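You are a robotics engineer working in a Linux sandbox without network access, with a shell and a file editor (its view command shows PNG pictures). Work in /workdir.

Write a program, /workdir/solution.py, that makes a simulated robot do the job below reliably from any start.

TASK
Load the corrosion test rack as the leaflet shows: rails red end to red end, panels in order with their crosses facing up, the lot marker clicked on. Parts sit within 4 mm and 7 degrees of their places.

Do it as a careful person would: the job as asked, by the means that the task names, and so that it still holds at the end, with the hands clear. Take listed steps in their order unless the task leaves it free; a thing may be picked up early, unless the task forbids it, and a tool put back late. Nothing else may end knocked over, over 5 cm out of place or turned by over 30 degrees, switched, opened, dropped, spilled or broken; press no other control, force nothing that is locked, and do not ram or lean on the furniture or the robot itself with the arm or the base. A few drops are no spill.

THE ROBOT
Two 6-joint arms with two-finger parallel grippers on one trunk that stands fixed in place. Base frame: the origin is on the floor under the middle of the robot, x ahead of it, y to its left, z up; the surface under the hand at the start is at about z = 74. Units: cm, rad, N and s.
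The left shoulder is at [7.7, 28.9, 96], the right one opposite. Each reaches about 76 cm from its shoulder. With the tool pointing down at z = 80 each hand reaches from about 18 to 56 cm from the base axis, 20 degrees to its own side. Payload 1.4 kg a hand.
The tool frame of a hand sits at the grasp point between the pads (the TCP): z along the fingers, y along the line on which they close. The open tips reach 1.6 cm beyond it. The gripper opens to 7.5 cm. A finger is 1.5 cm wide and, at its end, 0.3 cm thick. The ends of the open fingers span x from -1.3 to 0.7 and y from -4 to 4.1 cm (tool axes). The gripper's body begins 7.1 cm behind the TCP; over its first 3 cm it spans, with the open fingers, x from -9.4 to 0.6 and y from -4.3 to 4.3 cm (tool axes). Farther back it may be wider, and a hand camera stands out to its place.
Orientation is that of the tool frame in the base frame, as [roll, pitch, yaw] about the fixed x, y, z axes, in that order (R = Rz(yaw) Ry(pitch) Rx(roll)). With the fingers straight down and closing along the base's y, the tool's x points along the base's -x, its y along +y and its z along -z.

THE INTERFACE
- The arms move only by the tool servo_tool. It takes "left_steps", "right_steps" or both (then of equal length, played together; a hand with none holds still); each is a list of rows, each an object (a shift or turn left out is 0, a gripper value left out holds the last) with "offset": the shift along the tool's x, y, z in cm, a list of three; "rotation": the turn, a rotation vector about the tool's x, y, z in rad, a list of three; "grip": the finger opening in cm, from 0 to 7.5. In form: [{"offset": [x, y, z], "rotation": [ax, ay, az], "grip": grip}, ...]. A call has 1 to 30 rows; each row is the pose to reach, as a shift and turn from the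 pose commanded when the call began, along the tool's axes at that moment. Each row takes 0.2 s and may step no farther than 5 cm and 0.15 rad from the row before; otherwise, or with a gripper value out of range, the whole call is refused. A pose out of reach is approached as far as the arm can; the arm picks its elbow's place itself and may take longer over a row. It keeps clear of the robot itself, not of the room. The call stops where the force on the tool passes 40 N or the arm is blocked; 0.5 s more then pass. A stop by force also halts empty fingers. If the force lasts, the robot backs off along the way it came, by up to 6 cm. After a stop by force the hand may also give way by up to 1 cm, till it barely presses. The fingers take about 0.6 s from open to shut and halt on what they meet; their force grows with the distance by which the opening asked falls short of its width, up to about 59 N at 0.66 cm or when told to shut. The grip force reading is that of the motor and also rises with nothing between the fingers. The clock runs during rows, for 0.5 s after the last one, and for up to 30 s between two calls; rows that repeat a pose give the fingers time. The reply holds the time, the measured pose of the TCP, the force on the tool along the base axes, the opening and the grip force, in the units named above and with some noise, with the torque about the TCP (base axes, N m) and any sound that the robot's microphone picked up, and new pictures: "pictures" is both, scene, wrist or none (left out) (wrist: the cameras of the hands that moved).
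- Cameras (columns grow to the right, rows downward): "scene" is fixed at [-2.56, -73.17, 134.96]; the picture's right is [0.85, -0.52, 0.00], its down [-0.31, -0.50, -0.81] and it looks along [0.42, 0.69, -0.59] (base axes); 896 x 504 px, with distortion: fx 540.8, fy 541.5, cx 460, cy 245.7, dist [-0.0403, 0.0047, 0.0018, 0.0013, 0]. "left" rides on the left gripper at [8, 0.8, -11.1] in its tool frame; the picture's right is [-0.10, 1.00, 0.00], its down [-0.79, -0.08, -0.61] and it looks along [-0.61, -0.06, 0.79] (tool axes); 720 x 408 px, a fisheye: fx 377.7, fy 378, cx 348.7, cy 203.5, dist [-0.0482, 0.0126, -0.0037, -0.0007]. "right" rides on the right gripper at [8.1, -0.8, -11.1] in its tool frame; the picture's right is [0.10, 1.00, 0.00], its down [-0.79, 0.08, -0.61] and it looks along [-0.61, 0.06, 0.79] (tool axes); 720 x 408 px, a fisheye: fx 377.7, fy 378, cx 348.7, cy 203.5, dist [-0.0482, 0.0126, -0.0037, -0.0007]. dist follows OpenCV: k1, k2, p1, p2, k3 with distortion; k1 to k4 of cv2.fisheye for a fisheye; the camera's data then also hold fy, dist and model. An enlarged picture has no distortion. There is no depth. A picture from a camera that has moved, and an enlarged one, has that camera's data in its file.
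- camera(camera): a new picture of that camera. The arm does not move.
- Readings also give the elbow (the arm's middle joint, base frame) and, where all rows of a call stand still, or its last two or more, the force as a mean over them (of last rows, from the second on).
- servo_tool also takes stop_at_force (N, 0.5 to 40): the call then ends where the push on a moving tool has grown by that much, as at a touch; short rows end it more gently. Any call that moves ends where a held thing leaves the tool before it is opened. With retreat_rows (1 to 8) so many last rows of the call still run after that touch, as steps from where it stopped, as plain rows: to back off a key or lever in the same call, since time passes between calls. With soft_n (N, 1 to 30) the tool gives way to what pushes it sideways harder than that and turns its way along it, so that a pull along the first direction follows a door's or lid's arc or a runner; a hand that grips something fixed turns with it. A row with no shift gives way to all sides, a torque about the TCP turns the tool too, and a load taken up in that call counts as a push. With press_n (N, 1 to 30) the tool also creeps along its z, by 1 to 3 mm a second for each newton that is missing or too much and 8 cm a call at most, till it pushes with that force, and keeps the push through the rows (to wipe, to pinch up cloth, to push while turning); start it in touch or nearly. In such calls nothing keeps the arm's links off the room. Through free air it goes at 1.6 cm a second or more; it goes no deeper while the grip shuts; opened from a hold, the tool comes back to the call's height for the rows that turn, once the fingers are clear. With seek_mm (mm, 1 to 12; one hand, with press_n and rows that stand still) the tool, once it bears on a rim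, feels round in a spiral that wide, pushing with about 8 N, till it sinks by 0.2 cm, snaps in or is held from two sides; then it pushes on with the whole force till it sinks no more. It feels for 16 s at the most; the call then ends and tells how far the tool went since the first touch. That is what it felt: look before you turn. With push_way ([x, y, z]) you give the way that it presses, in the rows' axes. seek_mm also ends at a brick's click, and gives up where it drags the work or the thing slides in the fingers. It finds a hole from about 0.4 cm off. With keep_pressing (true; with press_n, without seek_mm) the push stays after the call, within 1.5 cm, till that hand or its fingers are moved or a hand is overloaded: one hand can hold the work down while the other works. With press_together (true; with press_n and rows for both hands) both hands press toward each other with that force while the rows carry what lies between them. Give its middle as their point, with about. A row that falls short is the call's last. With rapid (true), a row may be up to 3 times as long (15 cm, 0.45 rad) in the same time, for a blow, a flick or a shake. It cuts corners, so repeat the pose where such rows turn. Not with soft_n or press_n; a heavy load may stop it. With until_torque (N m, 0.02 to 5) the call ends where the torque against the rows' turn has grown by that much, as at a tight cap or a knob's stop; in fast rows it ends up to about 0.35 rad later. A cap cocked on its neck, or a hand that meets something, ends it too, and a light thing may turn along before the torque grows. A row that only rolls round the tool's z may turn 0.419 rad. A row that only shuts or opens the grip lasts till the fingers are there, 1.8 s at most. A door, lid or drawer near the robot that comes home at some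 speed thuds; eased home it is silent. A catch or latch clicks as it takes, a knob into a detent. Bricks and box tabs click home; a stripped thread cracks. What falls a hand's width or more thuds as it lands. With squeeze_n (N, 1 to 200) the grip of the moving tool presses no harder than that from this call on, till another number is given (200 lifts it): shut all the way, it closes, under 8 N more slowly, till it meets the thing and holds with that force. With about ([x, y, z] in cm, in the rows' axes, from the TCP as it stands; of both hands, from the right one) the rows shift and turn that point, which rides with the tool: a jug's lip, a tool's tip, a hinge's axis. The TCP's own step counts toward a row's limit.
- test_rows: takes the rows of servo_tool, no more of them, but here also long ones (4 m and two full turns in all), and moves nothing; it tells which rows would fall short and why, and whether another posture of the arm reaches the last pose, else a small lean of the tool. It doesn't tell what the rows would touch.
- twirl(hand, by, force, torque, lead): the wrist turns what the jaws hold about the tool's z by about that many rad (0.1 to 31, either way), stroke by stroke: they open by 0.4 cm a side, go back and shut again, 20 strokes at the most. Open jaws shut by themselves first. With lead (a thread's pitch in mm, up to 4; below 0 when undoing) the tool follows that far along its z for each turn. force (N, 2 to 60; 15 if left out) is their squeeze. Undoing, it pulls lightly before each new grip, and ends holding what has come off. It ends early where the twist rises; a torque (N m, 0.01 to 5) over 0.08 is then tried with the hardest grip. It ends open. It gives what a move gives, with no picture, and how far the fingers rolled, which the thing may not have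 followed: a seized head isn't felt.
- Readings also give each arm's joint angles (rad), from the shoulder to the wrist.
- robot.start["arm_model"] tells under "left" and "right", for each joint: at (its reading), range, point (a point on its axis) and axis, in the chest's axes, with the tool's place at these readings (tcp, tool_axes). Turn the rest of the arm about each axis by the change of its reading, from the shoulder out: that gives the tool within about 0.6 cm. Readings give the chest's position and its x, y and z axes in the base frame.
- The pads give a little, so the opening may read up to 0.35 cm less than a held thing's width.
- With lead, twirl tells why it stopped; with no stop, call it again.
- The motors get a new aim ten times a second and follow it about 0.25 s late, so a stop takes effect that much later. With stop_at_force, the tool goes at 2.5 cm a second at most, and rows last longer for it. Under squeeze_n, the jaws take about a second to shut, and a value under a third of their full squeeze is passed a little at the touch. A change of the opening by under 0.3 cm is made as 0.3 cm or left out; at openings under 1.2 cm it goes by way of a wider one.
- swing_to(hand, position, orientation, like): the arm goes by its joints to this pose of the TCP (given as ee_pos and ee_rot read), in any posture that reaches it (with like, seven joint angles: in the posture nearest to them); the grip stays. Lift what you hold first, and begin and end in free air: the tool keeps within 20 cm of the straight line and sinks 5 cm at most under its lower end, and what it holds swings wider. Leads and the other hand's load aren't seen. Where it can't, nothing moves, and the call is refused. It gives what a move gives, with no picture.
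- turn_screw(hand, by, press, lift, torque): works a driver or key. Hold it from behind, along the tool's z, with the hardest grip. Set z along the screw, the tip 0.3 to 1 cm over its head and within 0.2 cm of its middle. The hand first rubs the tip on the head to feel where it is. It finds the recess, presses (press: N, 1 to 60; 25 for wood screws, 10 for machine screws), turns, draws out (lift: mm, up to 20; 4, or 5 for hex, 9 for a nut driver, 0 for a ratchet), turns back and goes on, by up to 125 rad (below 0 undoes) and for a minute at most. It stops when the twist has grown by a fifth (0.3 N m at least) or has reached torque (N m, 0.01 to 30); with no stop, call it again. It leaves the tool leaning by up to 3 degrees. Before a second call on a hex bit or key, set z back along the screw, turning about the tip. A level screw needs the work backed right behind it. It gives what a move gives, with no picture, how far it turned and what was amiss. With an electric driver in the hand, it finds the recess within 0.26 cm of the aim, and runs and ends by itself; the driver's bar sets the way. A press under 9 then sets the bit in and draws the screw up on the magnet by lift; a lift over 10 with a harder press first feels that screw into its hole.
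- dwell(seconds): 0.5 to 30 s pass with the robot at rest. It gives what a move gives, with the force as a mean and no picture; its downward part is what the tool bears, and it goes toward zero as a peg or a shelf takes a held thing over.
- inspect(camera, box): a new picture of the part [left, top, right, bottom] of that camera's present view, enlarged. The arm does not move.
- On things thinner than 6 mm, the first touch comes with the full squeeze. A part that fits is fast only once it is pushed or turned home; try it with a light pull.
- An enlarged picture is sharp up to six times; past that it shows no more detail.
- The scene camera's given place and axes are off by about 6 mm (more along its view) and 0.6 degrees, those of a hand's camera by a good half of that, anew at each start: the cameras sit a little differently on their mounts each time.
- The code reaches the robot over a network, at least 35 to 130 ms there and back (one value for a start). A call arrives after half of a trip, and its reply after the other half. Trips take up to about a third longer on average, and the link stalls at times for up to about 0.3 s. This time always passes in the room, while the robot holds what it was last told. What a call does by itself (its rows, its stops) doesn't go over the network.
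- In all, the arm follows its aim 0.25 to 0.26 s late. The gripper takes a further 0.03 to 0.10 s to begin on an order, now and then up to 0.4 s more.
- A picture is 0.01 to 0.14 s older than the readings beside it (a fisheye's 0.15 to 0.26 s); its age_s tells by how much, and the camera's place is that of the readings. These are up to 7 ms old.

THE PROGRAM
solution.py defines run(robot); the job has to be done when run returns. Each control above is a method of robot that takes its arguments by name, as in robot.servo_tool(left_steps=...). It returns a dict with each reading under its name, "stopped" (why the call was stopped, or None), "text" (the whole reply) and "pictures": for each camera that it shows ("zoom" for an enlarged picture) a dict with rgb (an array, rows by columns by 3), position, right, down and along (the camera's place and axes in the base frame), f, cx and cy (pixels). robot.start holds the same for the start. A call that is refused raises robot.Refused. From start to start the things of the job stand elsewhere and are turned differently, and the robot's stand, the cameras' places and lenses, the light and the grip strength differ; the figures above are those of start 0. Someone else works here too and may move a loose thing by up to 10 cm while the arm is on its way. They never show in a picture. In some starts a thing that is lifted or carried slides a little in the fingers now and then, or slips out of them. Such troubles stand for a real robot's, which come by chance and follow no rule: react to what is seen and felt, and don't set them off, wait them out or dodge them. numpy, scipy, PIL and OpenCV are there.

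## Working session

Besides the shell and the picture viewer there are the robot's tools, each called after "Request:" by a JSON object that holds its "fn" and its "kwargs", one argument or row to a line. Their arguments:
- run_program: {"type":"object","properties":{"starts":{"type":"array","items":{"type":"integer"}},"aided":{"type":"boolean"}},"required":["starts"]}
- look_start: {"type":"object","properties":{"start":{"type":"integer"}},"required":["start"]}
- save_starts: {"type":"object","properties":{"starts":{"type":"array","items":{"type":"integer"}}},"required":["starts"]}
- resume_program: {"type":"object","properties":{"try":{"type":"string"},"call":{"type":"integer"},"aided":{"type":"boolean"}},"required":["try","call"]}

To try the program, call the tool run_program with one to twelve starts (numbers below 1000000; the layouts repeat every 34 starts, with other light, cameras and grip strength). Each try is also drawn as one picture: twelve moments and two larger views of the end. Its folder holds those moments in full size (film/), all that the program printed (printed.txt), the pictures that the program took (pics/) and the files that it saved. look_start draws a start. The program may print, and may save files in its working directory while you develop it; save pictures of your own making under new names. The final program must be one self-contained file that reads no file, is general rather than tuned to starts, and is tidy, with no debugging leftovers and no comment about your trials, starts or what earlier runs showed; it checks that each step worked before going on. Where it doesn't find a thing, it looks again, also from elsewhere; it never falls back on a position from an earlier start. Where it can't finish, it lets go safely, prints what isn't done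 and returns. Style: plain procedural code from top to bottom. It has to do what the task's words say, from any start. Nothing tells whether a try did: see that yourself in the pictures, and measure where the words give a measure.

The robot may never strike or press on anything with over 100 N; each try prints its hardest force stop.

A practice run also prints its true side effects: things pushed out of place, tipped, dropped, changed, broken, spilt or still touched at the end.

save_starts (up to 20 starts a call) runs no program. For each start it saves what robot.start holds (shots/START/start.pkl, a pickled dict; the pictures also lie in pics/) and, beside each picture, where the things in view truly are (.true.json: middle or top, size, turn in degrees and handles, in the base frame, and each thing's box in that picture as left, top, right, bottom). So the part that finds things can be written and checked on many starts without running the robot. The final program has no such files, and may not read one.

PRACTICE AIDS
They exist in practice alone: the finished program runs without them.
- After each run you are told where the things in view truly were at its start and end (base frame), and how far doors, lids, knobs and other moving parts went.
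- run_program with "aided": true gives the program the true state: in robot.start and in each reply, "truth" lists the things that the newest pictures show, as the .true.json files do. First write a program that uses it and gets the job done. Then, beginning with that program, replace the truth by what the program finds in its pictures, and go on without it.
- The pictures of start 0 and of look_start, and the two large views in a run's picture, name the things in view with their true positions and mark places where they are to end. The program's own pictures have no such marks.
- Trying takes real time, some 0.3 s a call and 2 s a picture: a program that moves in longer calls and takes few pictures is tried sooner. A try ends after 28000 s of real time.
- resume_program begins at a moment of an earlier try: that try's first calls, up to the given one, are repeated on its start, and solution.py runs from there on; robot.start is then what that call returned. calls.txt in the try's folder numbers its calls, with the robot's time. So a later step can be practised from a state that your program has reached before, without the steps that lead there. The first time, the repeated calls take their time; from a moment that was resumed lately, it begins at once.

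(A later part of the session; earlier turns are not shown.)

Request:
{"fn": "run_program", "kwargs": {
  "starts": [126,123,71,102,74,79,86,88]
}}

```text
start 126: the program ran to its end; ended at 1118 s after 789 calls; force stops 0; side effects: none; picture: runs/030_start126/film.png
truly, at the start (base frame, cm): panel rack base middle [42.1, -10.5, 77.4], turned 139.0 degrees; slotted rail middle [49.2, -7.0, 76.7], turned -45.0 degrees; slotted rail middle [62.7, 6.4, 76.7], turned 135.0 degrees; zinc plated test panel middle [75.7, -18.8, 78.9], turned -135.0 degrees; copper plated test panel middle [48.3, 18.8, 78.9], turned 45.0 degrees; black oxide test panel middle [75.0, -8.2, 78.9], turned -135.0 degrees; blue painted test panel middle [37.7, 19.6, 78.9], turned -135.0 degrees; yellow painted test panel middle [65.1, -18.1, 78.9], turned 45.0 degrees; green painted test panel middle [38.4, 9.0, 78.9], turned -135.0 degrees; lot marker middle [72.3, -24.3, 76.1], turned 84.0 degrees; red banana plug middle [35.9, 35.1, 74.6], turned -45.0 degrees; red banana plug middle [33.0, 38.0, 74.6], turned -45.0 degrees; yellow banana plug middle [29.8, 41.2, 74.6], turned -45.0 degrees; corrosion test kit board middle [54.6, -1.7, 75.3], turned -45.0 degrees; yellow banana plug middle [27.0, 44.0, 74.6], turned -45.0 degrees; red test lead middle [45.3, 47.4, 74.3]
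truly, at the end (base frame, cm): panel rack base middle [43.8, -9.4, 77.4], turned 135.0 degrees; slotted rail middle [42.7, -10.4, 78.2], turned 135.0 degrees; slotted rail middle [44.9, -8.3, 78.2], turned 135.0 degrees; zinc plated test panel middle [49.6, -15.1, 81.5], turned 135.0 degrees; copper plated test panel middle [47.6, -13.1, 81.5], turned 135.0 degrees; black oxide test panel middle [45.4, -11.1, 81.5], turned 135.0 degrees; blue painted test panel middle [43.4, -9.1, 81.5], turned 135.0 degrees; yellow painted test panel middle [41.4, -6.9, 81.5], turned 135.0 degrees; green painted test panel middle [39.4, -4.8, 81.5], turned 135.0 degrees; lot marker middle [35.8, -1.3, 79.9], turned 108.0 degrees; yellow banana plug middle [27.0, 44.0, 74.6], turned -45.0 degrees; yellow banana plug middle [29.8, 41.2, 74.6], turned -45.0 degrees; yellow test lead middle [39.3, 53.4, 74.3]; red banana plug middle [33.0, 38.0, 74.6], turned -45.0 degrees; red banana plug middle [35.9, 35.1, 74.6], turned -45.0 degrees; red test lead middle [45.3, 47.4, 74.3]
setback black the hand met something above the black
setback black the hand met something above the black
setback black the black does not sit right

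start 123: the program ran to its end; ended at 1043 s after 731 calls; force stops 0; side effects: none; picture: runs/030_start123/film.png
truly, at the start (base frame, cm): panel rack base middle [52.8, -14.3, 77.4], turned -91.0 degrees; slotted rail middle [43.3, -14.1, 76.7], turned -91.0 degrees; slotted rail middle [62.3, -14.5, 76.7], turned 89.0 degrees; zinc plated test panel middle [53.3, -41.3, 78.9], turned 179.0 degrees; copper plated test panel middle [61.1, 4.6, 78.9], turned -1.0 degrees; black oxide test panel middle [60.4, -33.4, 78.9], turned 179.0 degrees; blue painted test panel middle [54.2, 12.7, 78.9], turned 179.0 degrees; yellow painted test panel middle [46.4, -33.2, 78.9], turned -1.0 degrees; green painted test panel middle [47.1, 4.8, 78.9], turned 179.0 degrees; lot marker middle [37.3, -48.2, 76.1], turned -2.0 degrees; yellow banana plug middle [60.2, 37.0, 74.6], turned -90.0 degrees; black banana plug middle [60.2, -52.5, 74.6], turned -90.0 degrees; yellow banana plug middle [60.2, 33.0, 74.6], turned -90.0 degrees; black banana plug middle [60.2, -56.5, 74.6], turned -90.0 degrees; green banana plug middle [60.2, -61.0, 74.6], turned -90.0 degrees; red banana plug middle [60.2, 28.5, 74.6], turned -90.0 degrees
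truly, at the end (base frame, cm): panel rack base middle [52.8, -14.4, 77.4], turned -91.0 degrees; slotted rail middle [51.3, -14.4, 78.2], turned -91.0 degrees; slotted rail middle [54.3, -14.5, 78.2], turned -91.0 degrees; zinc plated test panel middle [53.1, -6.2, 81.5], turned -91.0 degrees; copper plated test panel middle [53.0, -9.1, 81.5], turned -91.0 degrees; black oxide test panel middle [53.0, -12.0, 81.5], turned -91.0 degrees; blue painted test panel middle [52.9, -14.9, 81.5], turned -91.0 degrees; yellow painted test panel middle [52.8, -17.8, 81.5], turned -91.0 degrees; green painted test panel middle [52.7, -20.7, 81.5], turned -91.0 degrees; lot marker middle [52.6, -25.8, 79.9], turned -109.0 degrees
setback copper the copper is not where it was
setback black the black is not where it was

start 71: the program ran to its end; ended at 850 s after 560 calls; force stops 0; side effects: none; picture: runs/030_start71/film.png
truly, at the start (base frame, cm): panel rack base middle [36.5, -7.0, 77.4], turned 89.0 degrees; slotted rail middle [41.9, -15.0, 76.7], turned -89.0 degrees; slotted rail middle [60.9, -14.7, 76.7], turned 91.0 degrees; zinc plated test panel middle [52.8, -41.8, 78.9], turned -179.0 degrees; copper plated test panel middle [59.2, 4.3, 78.9], turned 1.0 degrees; black oxide test panel middle [59.7, -33.7, 78.9], turned -179.0 degrees; blue painted test panel middle [52.1, 12.2, 78.9], turned -179.0 degrees; yellow painted test panel middle [45.7, -33.9, 78.9], turned 1.0 degrees; green painted test panel middle [45.2, 4.1, 78.9], turned -179.0 degrees; lot marker middle [44.0, -39.4, 76.1], turned -134.0 degrees; yellow banana plug middle [60.2, 37.0, 74.6], turned -90.0 degrees; black banana plug middle [60.2, -52.5,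 74.6], turned -90.0 degrees; yellow banana plug middle [60.2, 33.0, 74.6], turned -90.0 degrees; black banana plug middle [60.2, -56.5, 74.6], turned -90.0 degrees; green banana plug middle [60.2, -61.0, 74.6], turned -90.0 degrees; red banana plug middle [60.2, 28.5, 74.6], turned -90.0 degrees
truly, at the end (base frame, cm): panel rack base middle [36.6, -7.0, 77.4], turned 89.0 degrees; slotted rail middle [38.1, -7.0, 78.2], turned 89.0 degrees; slotted rail middle [35.1, -6.9, 78.2], turned 89.0 degrees; zinc plated test panel middle [36.4, -15.2, 81.5], turned 89.0 degrees; copper plated test panel middle [36.5, -12.3, 81.5], turned 89.0 degrees; black oxide test panel middle [36.6, -9.4, 81.5], turned 89.0 degrees; blue painted test panel middle [36.7, -6.5, 81.5], turned 89.0 degrees; yellow painted test panel middle [36.7, -3.6, 81.5], turned 89.0 degrees; green painted test panel middle [36.8, -0.7, 81.5], turned 89.0 degrees; lot marker middle [36.9, 4.4, 79.9], turned -154.0 degrees

start 102: the program ran to its end; ended at 783 s after 520 calls; force stops 0; side effects: none; picture: runs/030_start102/film.png
truly, at the start (base frame, cm): panel rack base middle [41.8, -13.0, 77.4], turned -90.0 degrees; slotted rail middle [28.3, -15.3, 76.7], turned -78.0 degrees; slotted rail middle [58.6, -8.6, 74.4], turned 82.0 degrees; zinc plated test panel middle [42.6, -40.0, 78.9], turned 180.0 degrees; copper plated test panel middle [50.0, 5.9, 78.9], turned 0.0 degrees; black oxide test panel middle [49.7, -32.1, 78.9], turned 180.0 degrees; blue painted test panel middle [43.0, 14.0, 78.9], turned 180.0 degrees; yellow painted test panel middle [35.7, -32.0, 78.9], turned 0.0 degrees; green painted test panel middle [36.0, 6.0, 78.9],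 turned 180.0 degrees; lot marker middle [27.3, -44.2, 76.1], turned -47.0 degrees; corrosion test kit board middle [39.8, -13.0, 75.3], turned -90.0 degrees; red banana plug middle [50.2, 24.5, 74.6], turned -90.0 degrees; red banana plug middle [50.2, 28.5, 74.6], turned -90.0 degrees; yellow banana plug middle [50.2, 33.0, 74.6], turned -90.0 degrees; yellow banana plug middle [50.2, 37.0, 74.6], turned -90.0 degrees; leaflet middle [72.1, -8.9, 87.3], turned -99.0 degrees
truly, at the end (base frame, cm): panel rack base middle [41.9, -13.1, 77.4], turned -91.0 degrees; slotted rail middle [40.4, -13.1, 78.2], turned -91.0 degrees; slotted rail middle [43.4, -13.2, 78.2], turned -91.0 degrees; zinc plated test panel middle [42.1, -4.9, 81.5], turned -91.0 degrees; copper plated test panel middle [42.1, -7.8, 81.5], turned -91.0 degrees; black oxide test panel middle [41.9, -10.7, 81.5], turned -91.0 degrees; blue painted test panel middle [42.0, -13.6, 81.5], turned -91.0 degrees; yellow painted test panel middle [41.8, -16.5, 81.5], turned -91.0 degrees; green painted test panel middle [41.8, -19.4, 81.5], turned -91.0 degrees; lot marker middle [41.7, -24.5, 79.9], turned -113.0 degrees; yellow banana plug middle [50.2, 37.0, 74.6], turned -90.0 degrees; yellow banana plug middle [50.2, 33.0, 74.6], turned -90.0 degrees
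setback blue the blue is not where it was

start 74: the program ran to its end; ended at 371 s after 256 calls; force stops 0; side effects: none; picture: runs/030_start74/film.png
truly, at the start (base frame, cm): panel rack base middle [46.6, -13.3, 77.4], turned -91.0 degrees; slotted rail middle [37.1, -13.2, 76.7], turned -91.0 degrees; slotted rail middle [56.1, -13.4, 76.7], turned 89.0 degrees; zinc plated test panel middle [47.3, -40.3, 78.9], turned 179.0 degrees; copper plated test panel middle [54.9, 5.6, 78.9], turned -1.0 degrees; black oxide test panel middle [54.4, -32.4, 78.9], turned 179.0 degrees; blue painted test panel middle [48.0, 13.7, 78.9], turned 179.0 degrees; yellow painted test panel middle [40.4, -32.2, 78.9], turned -1.0 degrees; green painted test panel middle [40.9, 5.8, 78.9], turned 179.0 degrees; lot marker middle [26.0, -22.9, 74.9], turned -149.0 degrees; corrosion test kit board middle [44.6, -13.2, 75.3], turned -91.0 degrees; red banana plug middle [55.2, 24.5, 74.6], turned -90.0 degrees; red banana plug middle [55.2, 28.5, 74.6], turned -90.0 degrees; yellow banana plug middle [55.2, 33.0, 74.6], turned -90.0 degrees; yellow banana plug middle [55.2, 37.0, 74.6], turned -90.0 degrees
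truly, at the end (base frame, cm): panel rack base middle [46.7, -13.4, 77.4], turned -91.0 degrees; slotted rail middle [48.2, -13.4, 78.2], turned -91.0 degrees; slotted rail middle [45.2, -13.4, 78.2], turned -91.0 degrees; zinc plated test panel middle [47.3, -40.3, 78.9], turned 179.0 degrees; copper plated test panel middle [54.9, 5.6, 78.9], turned -1.0 degrees; black oxide test panel middle [54.4, -32.4, 78.9], turned 179.0 degrees; blue painted test panel middle [48.0, 13.7, 78.9], turned 179.0 degrees; yellow painted test panel middle [40.4, -32.2, 78.9], turned -1.0 degrees; green painted test panel middle [40.9, 5.8, 78.9], turned 179.0 degrees; lot marker middle [26.0, -22.9, 74.9], turned -149.0 degrees; black banana plug middle [55.2, -56.5, 74.6], turned -90.0 degrees; black banana plug middle [55.2, -52.5, 74.6], turned -90.0 degrees; green banana plug middle [55.2, -61.0, 74.6], turned -90.0 degrees; green banana plug middle [55.2, -65.0, 74.6], turned -90.0 degrees
setback zinc the zinc is not where it was
setback zinc the zinc is not where it was
setback zinc the zinc is not where it was
setback zinc the zinc is not where it was
setback zinc the zinc is not where it was
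setback zinc the zinc is not where it was
setback zinc the zinc is not where it was
setback zinc the zinc is not where it was
Stopped: the zinc is not where it was. Not done: zinc, copper, black, blue, yellow, green, marker.

start 79: the program ran to its end; ended at 757 s after 505 calls; force stops 0; side effects: none; picture: runs/030_start79/film.png
truly, at the start (base frame, cm): panel rack base middle [28.5, -12.3, 77.4], turned -100.0 degrees; slotted rail middle [35.7, -19.3, 76.7], turned -91.0 degrees; slotted rail middle [54.7, -19.5, 76.7], turned 89.0 degrees; zinc plated test panel middle [45.9, -46.4, 78.9], turned 179.0 degrees; copper plated test panel middle [53.4, -0.5, 78.9], turned -1.0 degrees; black oxide test panel middle [52.9, -38.5, 78.9], turned 179.0 degrees; blue painted test panel middle [46.5, 7.6, 78.9], turned 179.0 degrees; yellow painted test panel middle [38.9, -38.3, 78.9], turned -1.0 degrees; green painted test panel middle [39.4, -0.4, 78.9], turned 179.0 degrees; lot marker middle [32.7, -48.7, 76.1], turned -155.0 degrees; corrosion test kit board middle [43.2, -19.4, 75.3], turned -91.0 degrees; red banana plug middle [55.2, 19.5, 74.6], turned -90.0 degrees; black banana plug middle [55.2, -57.5, 74.6], turned -90.0 degrees; red banana plug middle [55.2, 23.5, 74.6], turned -90.0 degrees; black banana plug middle [55.2, -61.5, 74.6], turned -90.0 degrees; yellow banana plug middle [55.2, 28.0, 74.6], turned -90.0 degrees
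truly, at the end (base frame, cm): panel rack base middle [30.3, -10.7, 77.4], turned -91.0 degrees; slotted rail middle [28.9, -10.7, 78.2], turned -91.0 degrees; slotted rail middle [31.8, -10.8, 78.2], turned -91.0 degrees; zinc plated test panel middle [30.6, -2.5, 81.5], turned -91.0 degrees; copper plated test panel middle [30.5, -5.4, 81.5], turned -91.0 degrees; black oxide test panel middle [30.3, -8.3, 81.5], turned -91.0 degrees; blue painted test panel middle [30.2, -11.2, 81.5], turned -91.0 degrees; yellow painted test panel middle [30.3, -14.1, 81.5], turned -91.0 degrees; green painted test panel middle [30.3, -17.0, 81.5], turned -91.0 degrees; lot marker middle [30.1, -22.1, 79.9], turned -135.0 degrees
setback marker the marker is not where it was

start 86: the program ran to its end; ended at 1176 s after 845 calls; force stops 0; side effects: none; picture: runs/030_start86/film.png
truly, at the start (base frame, cm): panel rack base middle [43.0, 5.9, 77.4], turned 141.0 degrees; slotted rail middle [40.4, 28.3, 76.7], turned -50.0 degrees; slotted rail middle [48.3, 37.0, 76.7], turned 135.0 degrees; zinc plated test panel middle [61.6, 12.0, 78.9], turned -135.0 degrees; copper plated test panel middle [33.7, 49.2, 78.9], turned 45.0 degrees; black oxide test panel middle [60.8, 22.6, 78.9], turned -135.0 degrees; blue painted test panel middle [23.1, 49.8, 78.9], turned -135.0 degrees; yellow painted test panel middle [51.0, 12.6, 78.9], turned 45.0 degrees; green painted test panel middle [23.9, 39.2, 78.9], turned -135.0 degrees; lot marker middle [54.6, 12.9, 76.1], turned 149.0 degrees; corrosion test kit board middle [40.2, 28.8, 75.3], turned -45.0 degrees; red banana plug middle [21.7, 63.4, 74.6], turned -45.0 degrees; leaflet middle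 [59.9, 56.0, 87.3], turned -34.0 degrees; red banana plug middle [18.9, 66.3, 74.6], turned -45.0 degrees; yellow banana plug middle [15.7, 69.4, 74.6], turned -45.0 degrees; red test lead middle [31.2, 75.7, 74.3]
truly, at the end (base frame, cm): panel rack base middle [43.3, 7.7, 77.4], turned 135.0 degrees; slotted rail middle [44.3, 8.8, 78.2], turned 135.0 degrees; slotted rail middle [42.2, 6.7, 78.2], turned 135.0 degrees; zinc plated test panel middle [49.1, 2.0, 81.5], turned 135.0 degrees; copper plated test panel middle [47.0, 3.9, 81.5], turned 135.0 degrees; black oxide test panel middle [44.9, 5.9, 81.5], turned 135.0 degrees; blue painted test panel middle [42.9, 8.1, 81.5], turned 135.0 degrees; yellow painted test panel middle [40.9, 10.2, 81.5], turned 135.0 degrees; green painted test panel middle [38.9, 12.3, 81.5], turned 135.0 degrees; lot marker middle [35.2, 15.8, 79.9], turned 68.0 degrees; red banana plug middle [21.7, 63.4, 74.6], turned -45.0 degrees; red banana plug middle [18.9, 66.3, 74.6], turned -45.0 degrees; yellow banana plug middle [15.7, 69.4, 74.6], turned -45.0 degrees; yellow banana plug middle [12.9, 72.3, 74.6], turned -45.0 degrees; red test lead middle [31.2, 75.7, 74.3]; yellow test lead middle [25.2, 81.7, 74.3]
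setback zinc the zinc is not where it was
setback zinc the zinc is not where it was
setback zinc the zinc is not where it was
setback marker the marker does not sit right

start 88: the program ran to its end; ended at 952 s after 641 calls; force stops 0; side effects: none; picture: runs/030_start88/film.png
truly, at the start (base frame, cm): panel rack base middle [34.3, -1.8, 77.4], turned 91.0 degrees; slotted rail middle [40.7, -9.1, 76.7], turned -90.0 degrees; slotted rail middle [61.9, -11.5, 76.7], turned 89.0 degrees; zinc plated test panel middle [51.0, -36.2, 78.9], turned 180.0 degrees; copper plated test panel middle [58.3, 9.8, 78.9], turned 0.0 degrees; black oxide test panel middle [58.1, -28.2, 78.9], turned 180.0 degrees; blue painted test panel middle [51.4, 17.8, 78.9], turned 180.0 degrees; yellow painted test panel middle [44.1, -28.1, 78.9], turned 0.0 degrees; green painted test panel middle [44.3, 9.9, 78.9], turned 180.0 degrees; lot marker middle [35.2, -31.0, 76.1], turned 13.0 degrees; red banana plug middle [60.2, 29.5, 74.6], turned -90.0 degrees; red banana plug middle [60.2, 33.5, 74.6], turned -90.0 degrees; yellow banana plug middle [60.2, 38.0, 74.6], turned -90.0 degrees; corrosion test kit board middle [48.2, -9.1, 75.3], turned -90.0 degrees; yellow banana plug middle [60.2, 42.0, 74.6], turned -90.0 degrees; black banana plug middle [60.2, -47.5, 74.6], turned -90.0 degrees
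truly, at the end (base frame, cm): panel rack base middle [35.4, -1.4, 77.4], turned 90.0 degrees; slotted rail middle [33.9, -1.3, 78.2], turned 90.0 degrees; slotted rail middle [36.9, -1.4, 78.2], turned 90.0 degrees; zinc plated test panel middle [35.4, -9.6, 81.5], turned 90.0 degrees; copper plated test panel middle [35.3, -6.7, 81.5], turned 90.0 degrees; black oxide test panel middle [35.4, -3.8, 81.5], turned 90.0 degrees; blue painted test panel middle [35.5, -0.9, 81.5], turned 90.0 degrees; yellow painted test panel middle [35.4, 2.0, 81.5], turned 90.0 degrees; green painted test panel middle [35.5, 4.9, 81.5], turned 90.0 degrees; lot marker middle [35.5, 10.0, 79.9], turned -179.0 degrees
setback second rail the second rail did not go in
setback second rail the second rail did not go in
```

```bash
cd /workdir && cat ev && ./ev 030 74 14 | cut -c1-200 | head -70
```

```text
#!/usr/bin/env python3
# ev RUN S [n] [which...]: the n log lines before each setback
import sys,re,glob
L=[re.sub(r' cpu.*','',l.rstrip()) for l in open(glob.glob('/workdir/runs/%s_start%s/log.txt'%(sys.argv[1],sys.argv[2]))[0])]
L=[l for l in L if re.search('STEP|SETBACK|match (?!base)|hold |ACC|stage|inserted|snap|seat check|TEXT|closing|search|guess',l)]
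n=int(sys.argv[3]) if len(sys.argv)>3 else 12;k=0
for i,l in enumerate(L):
    if 'SETBACK' in l:
        if len(sys.argv)<5 or str(k) in sys.argv[4:]:
            out=[]
            for x in L[max(0,i-n):i+1]:
                x=re.sub(r' +',' ',x.strip());x=re.sub(r' baseerr.*| colours [\d.]+ \d+','',x)
                if ' snap ' in x:out.append('%s s%s%s'%(x.split()[0],x.split()[2],x.split()[4][0]+'z'*('zoom' in x)))
                else:out.append('  '+x.split(' ',1)[1][:150 if 'TEXT' not in x else 260])
            print('\n'.join(out),'\n')
        k+=1
  stage 3 [0.01 0.04 0.14] [ 0.09 0.05 -0.03] error 0.05
191.9 s29r
  match second rail edges 0.7 0.71 91 [ 0. -0.01 0.01 0.01 0.01 0.02]
  hold second rail [ 0.04 0. -0.07 -0. 0.12 0.07] spread 0.23 1
  inserted [ 0.03 -0.02 0.12] [-0.25 0.25 0. ]
197.2 s30r
197.2 s31sz
  match second rail edges 0.74 0.74 510 [-0.01 0.03 -0.01 -0.01 -0.04 -0.12]
  seat check second rail True [-0.01 0.03 -0.01] 0.04 spread 0.08 2
  STEP zinc pick right 0.59 0.3 [ 0. 0.5 -0.87 0. -0.35 7.01]
208.4 s32r
  match zinc edges 0.39 0.54 74 [ 0.01 -0. 0. -0.05 -0.06 -0.08]
210.5 s33r
  match zinc edges 0.41 0.37 91 [-0.26 -0. -0. -0. -0.03 0.78]
  SETBACK the zinc is not where it was 

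216.7 s34s
  search ['zinc'] [ 47.59 -38.91 78.2 ]
216.7 s35sz
220.5 s36r
220.5 s37sz
  match zinc edges 0.91 0.92 112 [ 0.01 -0.01 0. 0. 0.01 0.15]
223.4 s38r
223.4 s39rz
  match zinc edges 0.89 0.91 87 [-0. -0.01 -0.01 -0. -0.01 -0.25]
  STEP zinc pick right 0.74 0.3 [ 0. 0.5 -0.87 0. -1.66 7.01]
230.2 s40r
  match zinc edges 0.48 0.4 85 [-0. 0. -0. -0. -0. 0.27]
232.3 s41r
  match zinc edges 0.4 0.41 91 [-0.17 -0. -0. -0. -0.01 2.01]
  SETBACK the zinc is not where it was 

238.5 s42s
  search ['zinc'] [ 47.59 -38.93 78.2 ]
238.5 s43sz
243.6 s44r
243.6 s45sz
  match zinc edges 0.91 0.92 112 [ 0.01 -0.02 0.01 0. 0.02 0.16]
249.1 s46r
249.1 s47rz
  match zinc edges 0.91 0.93 90 [ 0. -0.01 -0. 0. -0.01 -0.05]
  STEP zinc pick right 0.81 0.3 [ 0. 0.5 -0.87 0. -0.35 7.01]
255.9 s48r
  match zinc edges 0.6 0.45 72 [-0.01 0. 0. -0. -0. -0.16]
258.0 s49r
  match zinc edges 0.4 0.36 91 [-0.2 -0.01 -0. 0. -0.02 2.17]
  SETBACK the zinc is not where it was 

  match zinc edges 0.4 0.36 91 [-0.2 -0.01 -0. 0. -0.02 2.17]
  SETBACK the zinc is not where it was
264.2 s50s
  search ['zinc'] [ 47.59 -38.93 78.2 ]
264.2 s51sz
268.3 s52r
268.3 s53sz
  match zinc edges 0.92 0.93 112 [ 0.01 -0.02 0. 0. 0.01 0.13]
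271.7 s54r
271.7 s55rz
  match zinc edges 0.92 0.93 99 [ 0. -0. -0. 0.01 -0. 0.08]
  STEP zinc pick right 0.65 0.3 [ 0. 0.5 -0.87 0. -0.35 7.01]
277.3 s56r
  match zinc edges 0.33 0.24 71 [-0.2 -0.01 -0. 0. -0.03 1.93]
  SETBACK the zinc is not where it was 

281.1 s57s
  search ['zinc'] [ 47.6 -38.93 78.2 ]
281.1 s58sz
285.4 s59r
285.4 s60sz
  match zinc edges 0.91 0.92 112 [ 0.01 -0.02 0.01 0. 0.01 0.12]
```

```bash
cd /workdir && cat sm | head -20; ./sm 030 74:32 74:33 74:48 74:49
```

```text
#!/usr/bin/env python3
import sys,glob,cv2,os
import numpy as np
ims=[]
for a in sys.argv[2:]:
    s_,n=a.split(':');d=glob.glob('/workdir/runs/%s_start%s'%(sys.argv[1],s_))[0]
    im=cv2.imread('%s/s%03d.jpg'%(d,int(n)));s=408/im.shape[0];im=cv2.resize(im,None,fx=s,fy=s,interpolation=cv2.INTER_AREA)[:,:720]
    im=np.pad(im,((0,408-im.shape[0]),(0,720-im.shape[1]),(0,0)));cv2.putText(im,a,(5,20),0,.7,(0,0,255),2);ims.append(im)
if len(ims)%2 and len(ims)>1:ims.append(0*ims[0])
if os.path.exists('/workdir/my/m.png'):os.remove('/workdir/my/m.png')
cv2.imwrite('/workdir/my/m.png',np.vstack([np.hstack(ims[k:k+2]) for k in range(0,len(ims),2)]))
```

View /workdir/my/m.png

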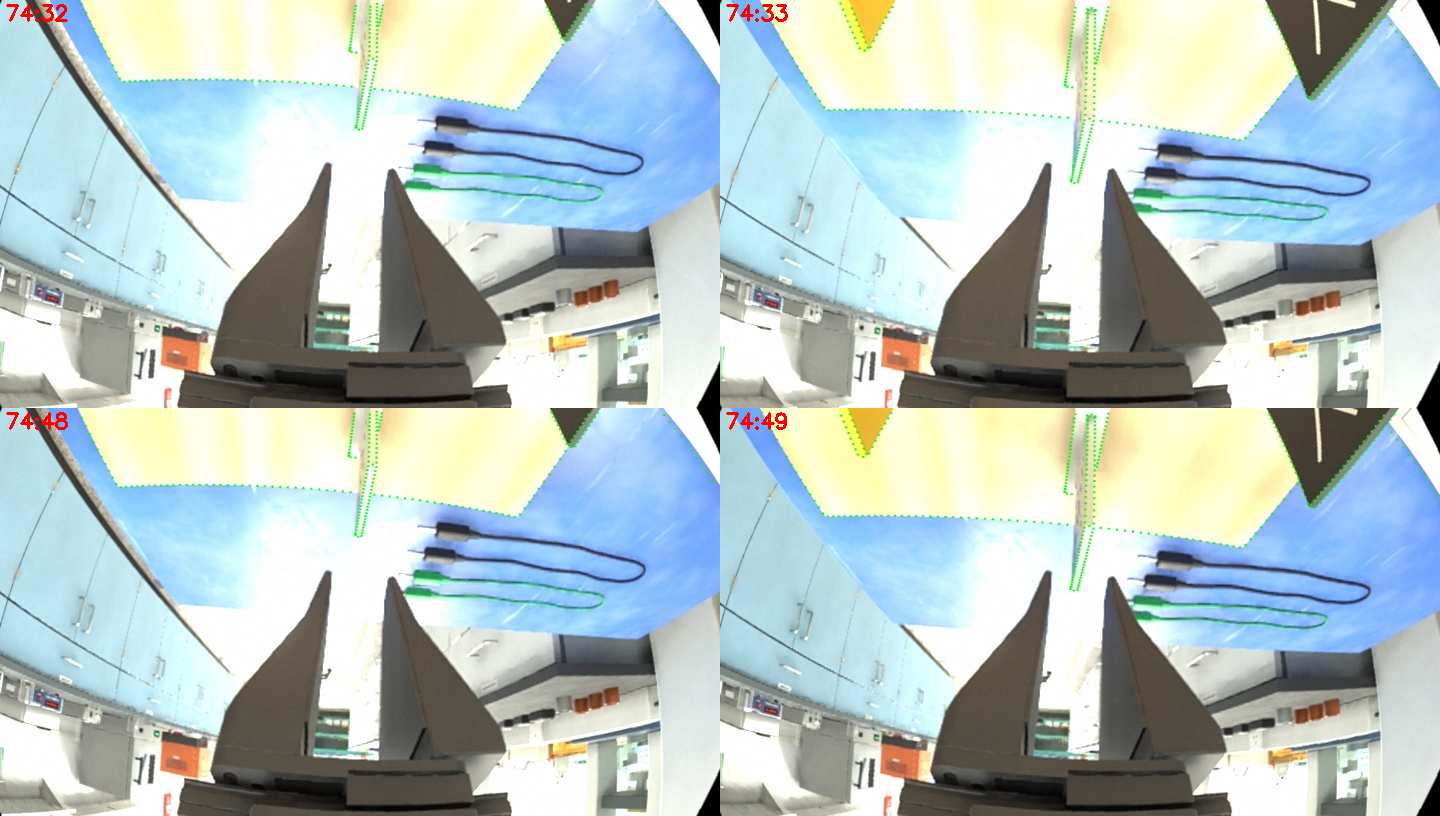

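```bash
cd /workdir && for s in 86 123 102 79; do echo == $s; ./ev 030 $s 6 | cut -c1-170; done
```

```text
== 86
251.3 s46sz
  match second rail edges 0.79 0.79 560 [-0. -0.02 -0.01 0.06 -0.03 -0.02]
  seat check second rail True [-0. -0.02 -0.01] 0.07 spread 0.06 2
  STEP zinc pick left 7.41 0.3 [ 0. 0.87 -0.5 0. -1.91 6.76]
262.3 s47l
  match zinc edges 0.35 0.38 58 [ 0.01 0.02 -0. -0.01 0. 0.51]
  SETBACK the zinc is not where it was 

274.0 s50l
274.0 s51sz
  match zinc edges 0.8 0.8 112 [-0.01 0.01 0. -0. 0. -0.25]
  STEP zinc pick left 7.4 0.3 [ 0. 0.87 -0.5 0. -1.91 6.76]
282.3 s52l
  match zinc edges 0.46 0.35 60 [-0.03 -0.03 0. 0. -0. -0.41]
  SETBACK the zinc is not where it was 

293.8 s55l
293.8 s56sz
  match zinc edges 0.78 0.78 112 [-0.01 0.01 0. -0. 0. -0.19]
  STEP zinc pick left 7.67 0.3 [ 0. 0.87 -0.5 0. -1.91 6.76]
303.0 s57l
  match zinc edges 0.4 0.42 60 [ 0.01 0.01 0. -0. 0. 0.08]
  SETBACK the zinc is not where it was 

1037.5 s202l
  match marker edges 0.6 0.66 101 [-0.05 -0.05 0.06 0.23 0.05 0.14]
  seat check marker True [-0.05 -0.05 0.06] 0.24 spread 0.36 1
1040.1 s203l
  match marker edges 0.53 0.63 88 [ 0.04 0.08 0.39 -0.17 -0.31 0.75]
  seat check marker True [0.04 0.08 0.39] 0.35 spread 0.31 1
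  SETBACK the marker does not sit right 

== 123
  inserted [-0.15 0.04 0.14] [-0.33 -0.32 -0.57]
  STEP copper pick right 0.81 0.3 [ 0. 0.71 -0.71 0. -1.8 6.9 ]
389.1 s67r
  match copper edges 0.71 0.76 69 [ 0.01 0.02 -0. -0.01 0. 0.08]
391.2 s68r
  match copper edges 0.48 0.54 90 [ 0.02 -0.02 0. -0.03 0. 0.23]
  SETBACK the copper is not where it was 

481.1 s90r
  match black edges 0.69 0.67 90 [-0.01 -0. -0.01 -0. -0. -0.09]
487.9 s91r
  match black edges 0.76 0.78 90 [-0.01 -0.02 -0.01 -0. -0. -0.28]
  closing black [ 0.15 -0.02 -0.04 -0.21 0.2 0.11]
  servo right 10 F [3.1 0. 0.3] op 0.0 lag [-0.08 0.02 -2.41 -0.01 0.21 0.11] TEXT stopped in row 7 (right hand): the held thing left the tool; the commanded pose is now 
  SETBACK the black is not where it was 

== 102
451.8 s76l
  match blue edges 0.96 0.96 91 [ 0. 0. -0. 0. 0. -0.]
458.7 s77l
  match blue edges 0.93 0.93 91 [ 0. -0. 0. -0. -0. 0.03]
  closing blue [ 0.07 -0. 0.03 -0.11 0.14 -0.14]
  servo left 10 F [ 4.2 -0.4 -0.3] op 0.0 lag [ 0.04 -0.02 -2.1 0.09 0.14 -0.07] TEXT stopped in row 7 (left hand): the held thing left the tool; the commanded pose is no
  SETBACK the blue is not where it was 

== 79
630.2 s114sz
  match green edges 0.76 0.64 226 [ 0.11 -0.01 -0.03 -0.17 0.22 0.06]
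  seat check green True [ 0.13 -0. -0.04] 0.25 spread 0.11 2
  STEP marker pick right 0.68 1.8 [ 0.81 0. -0.59 -0.66 0. 0.63]
648.3 s115r
  match marker edges 0.03 0.11 109 [ 1.62 -1.05 0.09 0.29 0.35 -3.78]
  SETBACK the marker is not where it was 
```

```bash
cd /workdir && ./sm 030 86:47 123:68 86:202 86:203; grep -A12 "1037.5" runs/030_start86/log.txt | cut -c1-200 | tail -22; ./ev 030 88 9 | cut -c1-170
```

```text
1037.5   servo left 11 F [0.  0.8 1.6] op 0.0 lag [-0.    0.02  0.05 -0.21  0.2   0.39]
1037.5  locate left 0.64 [-0.    0.09  0.09  0.14 -0.13 -0.02]
1037.5  snap 202 look left cpu 111.9 wall 1898.91
1037.5   match base edges 0.6 0.6 1215 colours 0.93 27 [-0.    0.    0.    0.    0.    0.04]
1037.5   match marker edges 0.6 0.66 101 colours 1.0 112 [-0.05 -0.05  0.06  0.23  0.05  0.14]
1037.5 seat check marker True [-0.05 -0.05  0.06] 0.24 spread 0.36 1
1040.1   servo left 7 F [-0.1 -0.7  1. ] op 0.0 lag [ 0.08  0.05  0.02 -0.07  0.09  0.32]
1040.1  locate left 0.63 [-0.   -0.06 -0.01  0.11 -0.03 -0.19]
1040.1  snap 203 look left cpu 112.34 wall 1902.98
1040.1   match base edges 0.6 0.59 1232 colours 1.0 26 [-0.   -0.    0.    0.    0.   -0.02]
1040.1   match marker edges 0.53 0.63 88 colours 0.99 97 [ 0.04  0.08  0.39 -0.17 -0.31  0.75]
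1040.1 seat check marker True [0.04 0.08 0.39] 0.35 spread 0.31 1
1040.1 SETBACK the marker does not sit right
1043.0   servo left 6 F [-1.6 -0.3 -0.6] op 0.0 lag [-0.   -0.09 -0.12 -0.03 -0.01 -0.1 ]
1043.0 STEP marker pick right 0.34 1.8 [ 0.72  0.   -0.69 -0.58  0.    0.71]
1049.3   servo left 27 F [-0.3 -1.5 -0.7] op 0.0 lag [ 0.07  0.04 -0.15  0.07  0.05 -0.33]
1050.5 grip right 3.6 None op 3.64 F [ 2.9 -2.6  0.7] 0.1
1057.0   servo right 28 F [-2.  -1.6  0.4] op 3.64 lag [-0.04  0.21 -0.31  0.55 -0.03  0.17]
  stage 4 [0.13 0.13 0.06] [ 0.25 -0.31 0.14] error 0.2
228.0 s36r
  match second rail edges 0.73 0.74 117 [-0. -0.01 0.01 -0.02 0.01 -0. ]
  hold second rail [-0.03 0.01 -0.09 0. 0.05 0.13] spread 0.2 1
  stage 5 [-0.03 0.03 -0.03] [ 0.07 -0.08 -0.15] error 0.06
235.1 s37r
  match second rail edges 0.74 0.75 117 [ 0. -0.01 0.01 -0.03 0. 0.01]
  hold second rail [-0.02 0.01 -0.09 0. 0.08 0.12] spread 0.2 1
  inserted [ 0. -0.15 1.72] [ 0.1 -1.03 -0.42]
  SETBACK the second rail did not go in 

  stage 2 [-0.04 -0.05 0.11] [-0.14 0.06 0.05] error 0.07
264.9 s43r
  match second rail edges 0.76 0.75 117 [ 0. -0. 0.01 -0.03 0. 0. ]
  hold second rail [-0.01 0. -0.11 -0. 0.18 0.11] spread 0.2 1
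  stage 3 [-0.04 -0.06 0.09] [-0.12 0.1 0.04] error 0.08
271.8 s44r
  match second rail edges 0.75 0.76 117 [-0. -0. 0.01 -0.03 0. -0. ]
  hold second rail [-0.01 0. -0.12 -0. 0.21 0.11] spread 0.2 1
  inserted [-0.02 -0.14 1.77] [-0.33 -0.76 -0.3 ]
  SETBACK the second rail did not go in 
```

View /workdir/my/m.png

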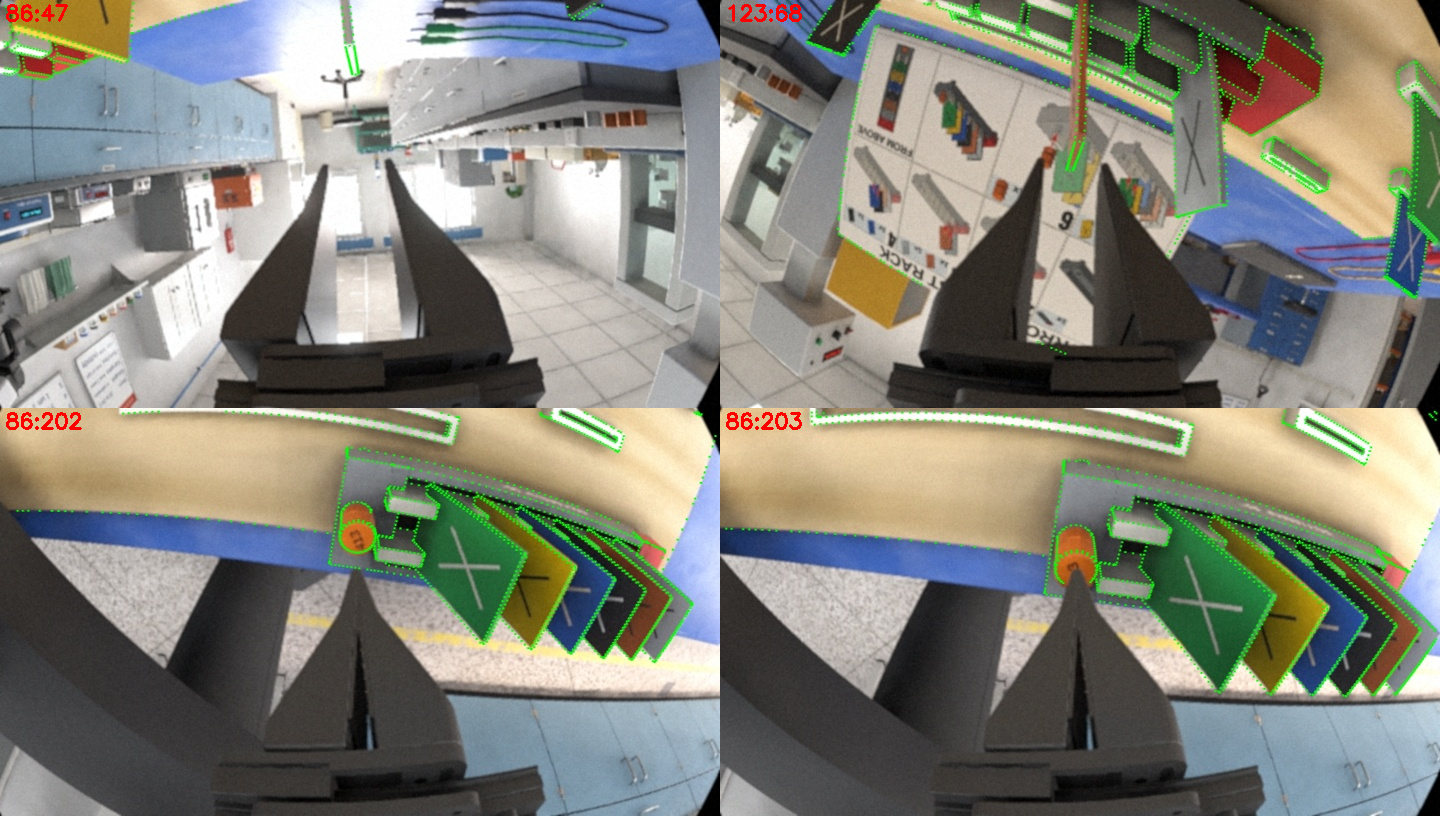

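```bash
cd /workdir && awk '$1>=228 && $1<=235.2' runs/030_start88/log.txt | cut -c1-200 | grep -v snap; ./ev 030 126 8 | cut -c1-170; ./sm 030 88:36 88:37
```

```text
 228.0   servo right 1 F [-1.4 -0.4  0.8] op 0.73 lag [ 0.06 -0.04 -0.03  0.03  0.12 -0.25]
 228.0  locate right 0.74 [-0.06  0.02  0.    0.06 -0.04  0.12]
 228.0   match second rail edges 0.73 0.74 117 colours 0.8 20 [-0.   -0.01  0.01 -0.02  0.01 -0.  ]
 228.0   hold second rail [-0.03  0.01 -0.09  0.    0.05  0.13] spread 0.2 1
 228.0   match base edges 0.75 0.75 319 colours 1.0 25 [0.01 0.   0.   0.   0.   0.02]
 228.0 stage 5 [-0.03  0.03 -0.03] [ 0.07 -0.08 -0.15] error 0.06
 229.8   servo right 3 F [0.8 0.3 1. ] op 0.73 lag [ 0.    0.01  0.05  0.15 -0.13 -0.09]
 231.0   servo right 2 F [-0.5 -1.  -0.1] op 0.73 lag [ 0.01 -0.03  0.05  0.08 -0.08 -0.04]
 232.4   servo right 3 F [ 2.9  5.4 -0.7] op 0.73 lag [ 0.07  0.14 -0.11  0.6  -0.13 -0.16]
 233.8   servo right 3 F [-2.6 -3.3 -0.5] op 0.73 lag [ 0.02  0.25  0.04  0.83  0.24 -0.02]
 235.1   servo right 3 F [-4.4 -7.   8. ] op 0.73 lag [ 0.02  0.2   0.48  0.83 -0.01 -0.04]
 235.1  locate right 0.74 [ 0.19 -0.01  0.1   0.23  0.11 -0.37]
 235.1   match second rail edges 0.74 0.75 117 colours 0.75 20 [ 0.   -0.01  0.01 -0.03  0.    0.01]
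 235.1   hold second rail [-0.02  0.01 -0.09  0.    0.08  0.12] spread 0.2 1
 235.1   match base edges 0.75 0.75 328 colours 1.0 24 [ 0.   -0.01  0.    0.    0.    0.01]
 235.1 inserted [ 0.   -0.15  1.72] [ 0.1  -1.03 -0.42]
  match yellow edges 0.74 0.75 54 [ 0. -0.01 0. -0.04 -0.02 0.01]
  hold yellow [0.05 0.01 0.02 0.05 0.32 0.01] spread 0.58 1
  inserted [-0.02 -0.1 -0.02] [-0.19 -0.45 0.09]
  STEP black pick right 4.58 5.0 [-0.91 -0. -0.41 1.06 0. 7.27]
581.9 s100r
  match black edges 0.71 0.75 56 [ 0.01 -0.02 -0. -0.01 -0. 0.21]
583.9 s101r
  match black edges 0.86 0.92 54 [ 0.03 0.04 -0. -0. -0. -0.18]
  SETBACK the hand met something above the black 

583.9 s101r
  match black edges 0.86 0.92 54 [ 0.03 0.04 -0. -0. -0. -0.18]
  SETBACK the hand met something above the black
  STEP black pick right 4.87 5.0 [-0.91 -0. -0.41 1.06 0. 7.27]
594.2 s102r
  match black edges 0.76 0.8 60 [ 0.02 0.02 -0. -0.01 -0. 0.12]
596.0 s103r
  match black edges 0.94 0.95 60 [ 0.01 0.01 0. 0. 0. -0.03]
  SETBACK the hand met something above the black 

656.2 s115r
656.2 s116sz
  match black edges 0.88 0.88 149 [0.06 0.06 0.02 0.21 0.46 0.03]
  seat check black True [0.09 0.05 0.01] 0.5 spread 0.18 2
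660.5 s117r
660.5 s118rz
  match black edges 0.64 0.78 113 [-0.32 0.4 0.17 2.69 5.25 -2.07]
  seat check black True [-0.05 0.2 0.02] 5.67 spread 0.27 1
  SETBACK the black does not sit right 
```

View /workdir/my/m.png

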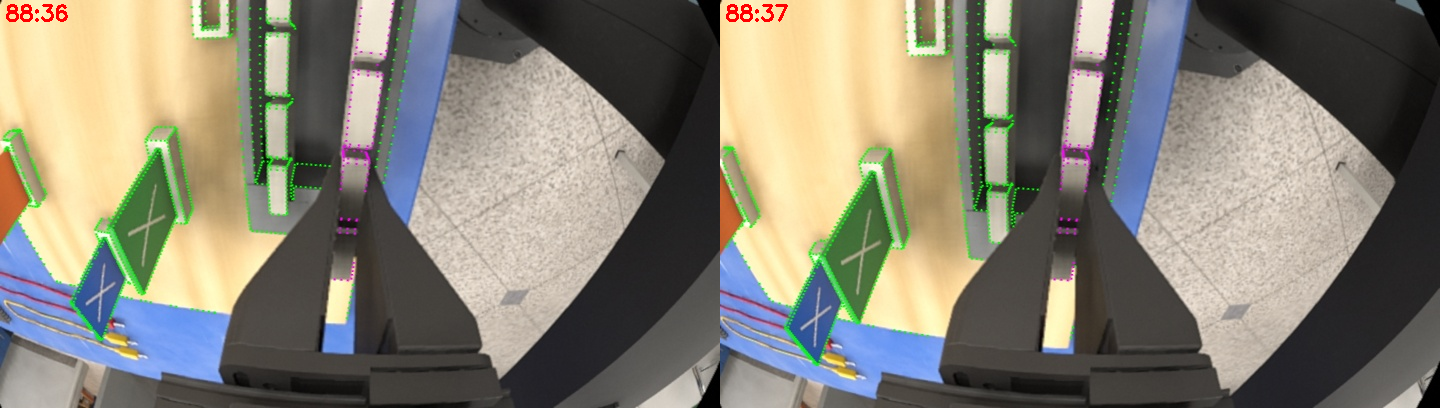

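```bash
cd /workdir && cat dev/ed.py dev/ld.py dev/x29.py dev/rs.py; awk '$1>=583.9 && $1<=590' runs/030_start126/log.txt | cut -c1-200 | grep -v snap
```

```text
def sub(f,a,b):
    f='/workdir/src/'+[n for n in __import__('os').listdir('/workdir/src') if n.startswith(f)][0]
    s=open(f).read();assert s.count(a)==1,(f,s.count(a),a);open(f,'w').write(s.replace(a,b))
def func(f,name,new):
    import re
    f='/workdir/src/'+[n for n in __import__('os').listdir('/workdir/src') if n.startswith(f)][0]
    s=open(f).read();m=re.search(r'^def %s\(.*?(?=^\S|\Z)'%name,s[:0]+s,re.S|re.M)
    a=m.start();m2=re.search(r'^\S',s[a+4:][s[a+4:].index('\n'):],re.M)
    b=a+4+s[a+4:].index('\n')+m2.start() if m2 else len(s)
    open(f,'w').write(s[:a]+(new.strip('\n')+('\n\n\n' if m2 else '\n') if new else '')+s[b:])
exec(open('/workdir/dev/lib.py').read())
def load_snap(run,n):
    d=pickle.load(open(glob.glob(f'/workdir/runs/{run}*/s{n:03d}.pkl')[0],'rb'))
    ARMS.clear();ARMS.update(d['arms']);THINGS.clear();STATE['setbacks']=0
    for k,t in d['things'].items():THINGS[k]=dict(t,shape=shape(t['kind']))
    v=d['view'];v['rgb']=cv2.imdecode(d['png'],1);v.update(smooth=cv2.GaussianBlur(v['rgb'].astype(np.float32),(0,0),.7),maps={},robot=robot_bodies())
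    return v
def run(robot):
    restore(robot, '027_start63', 103); STATE['put aside']=[]
    note(robot.start)
    try: load_rack()
    except Stuck as r: print('STOP', r)
def restore(robot, run, n):
    import glob
    d = _pk.load(open(glob.glob(f'/workdir/runs/{run}*/s{n:03d}.pkl')[0], 'rb'))
    ARMS.clear(); ARMS.update(d['arms']); THINGS.clear(); STATE.update(d.get('state', {})); STATE.update(robot=robot, setbacks=0)
    for k, t in d['things'].items(): THINGS[k] = dict(t, shape=shape(t['kind']))
 583.9   servo right 5 F [ 9.7  2.  -1.3] op 6.76 lag [ 0.19  0.04  0.33  0.29 -0.43  0.03]
 583.9  locate right 0.84 [ 0.   -0.15  0.27  0.08  0.07 -0.05]
 583.9   match black edges 0.86 0.92 54 colours 0.93 81 [ 0.03  0.04 -0.   -0.   -0.   -0.18]
 585.3   servo right 2 F [ 4.  -0.6  0.3] op 6.76 lag [-0.08  0.11  0.11 -0.03  0.18  0.17]
 586.7   servo right 3 F [7.1 1.1 0.1] op 6.76 lag [-0.14  0.07  0.18  0.01  0.1   0.2 ]
 588.1   servo right 3 F [10.3  1.5 -2.6] op 6.76 lag [-0.11  0.17  0.17  0.12 -0.16  0.25]
 589.4   servo right 3 F [-3.1 -0.2  2. ] op 6.76 lag [-0.1   0.15  0.48  0.14 -0.27  0.18]
 589.4 SETBACK the hand met something above the black
```

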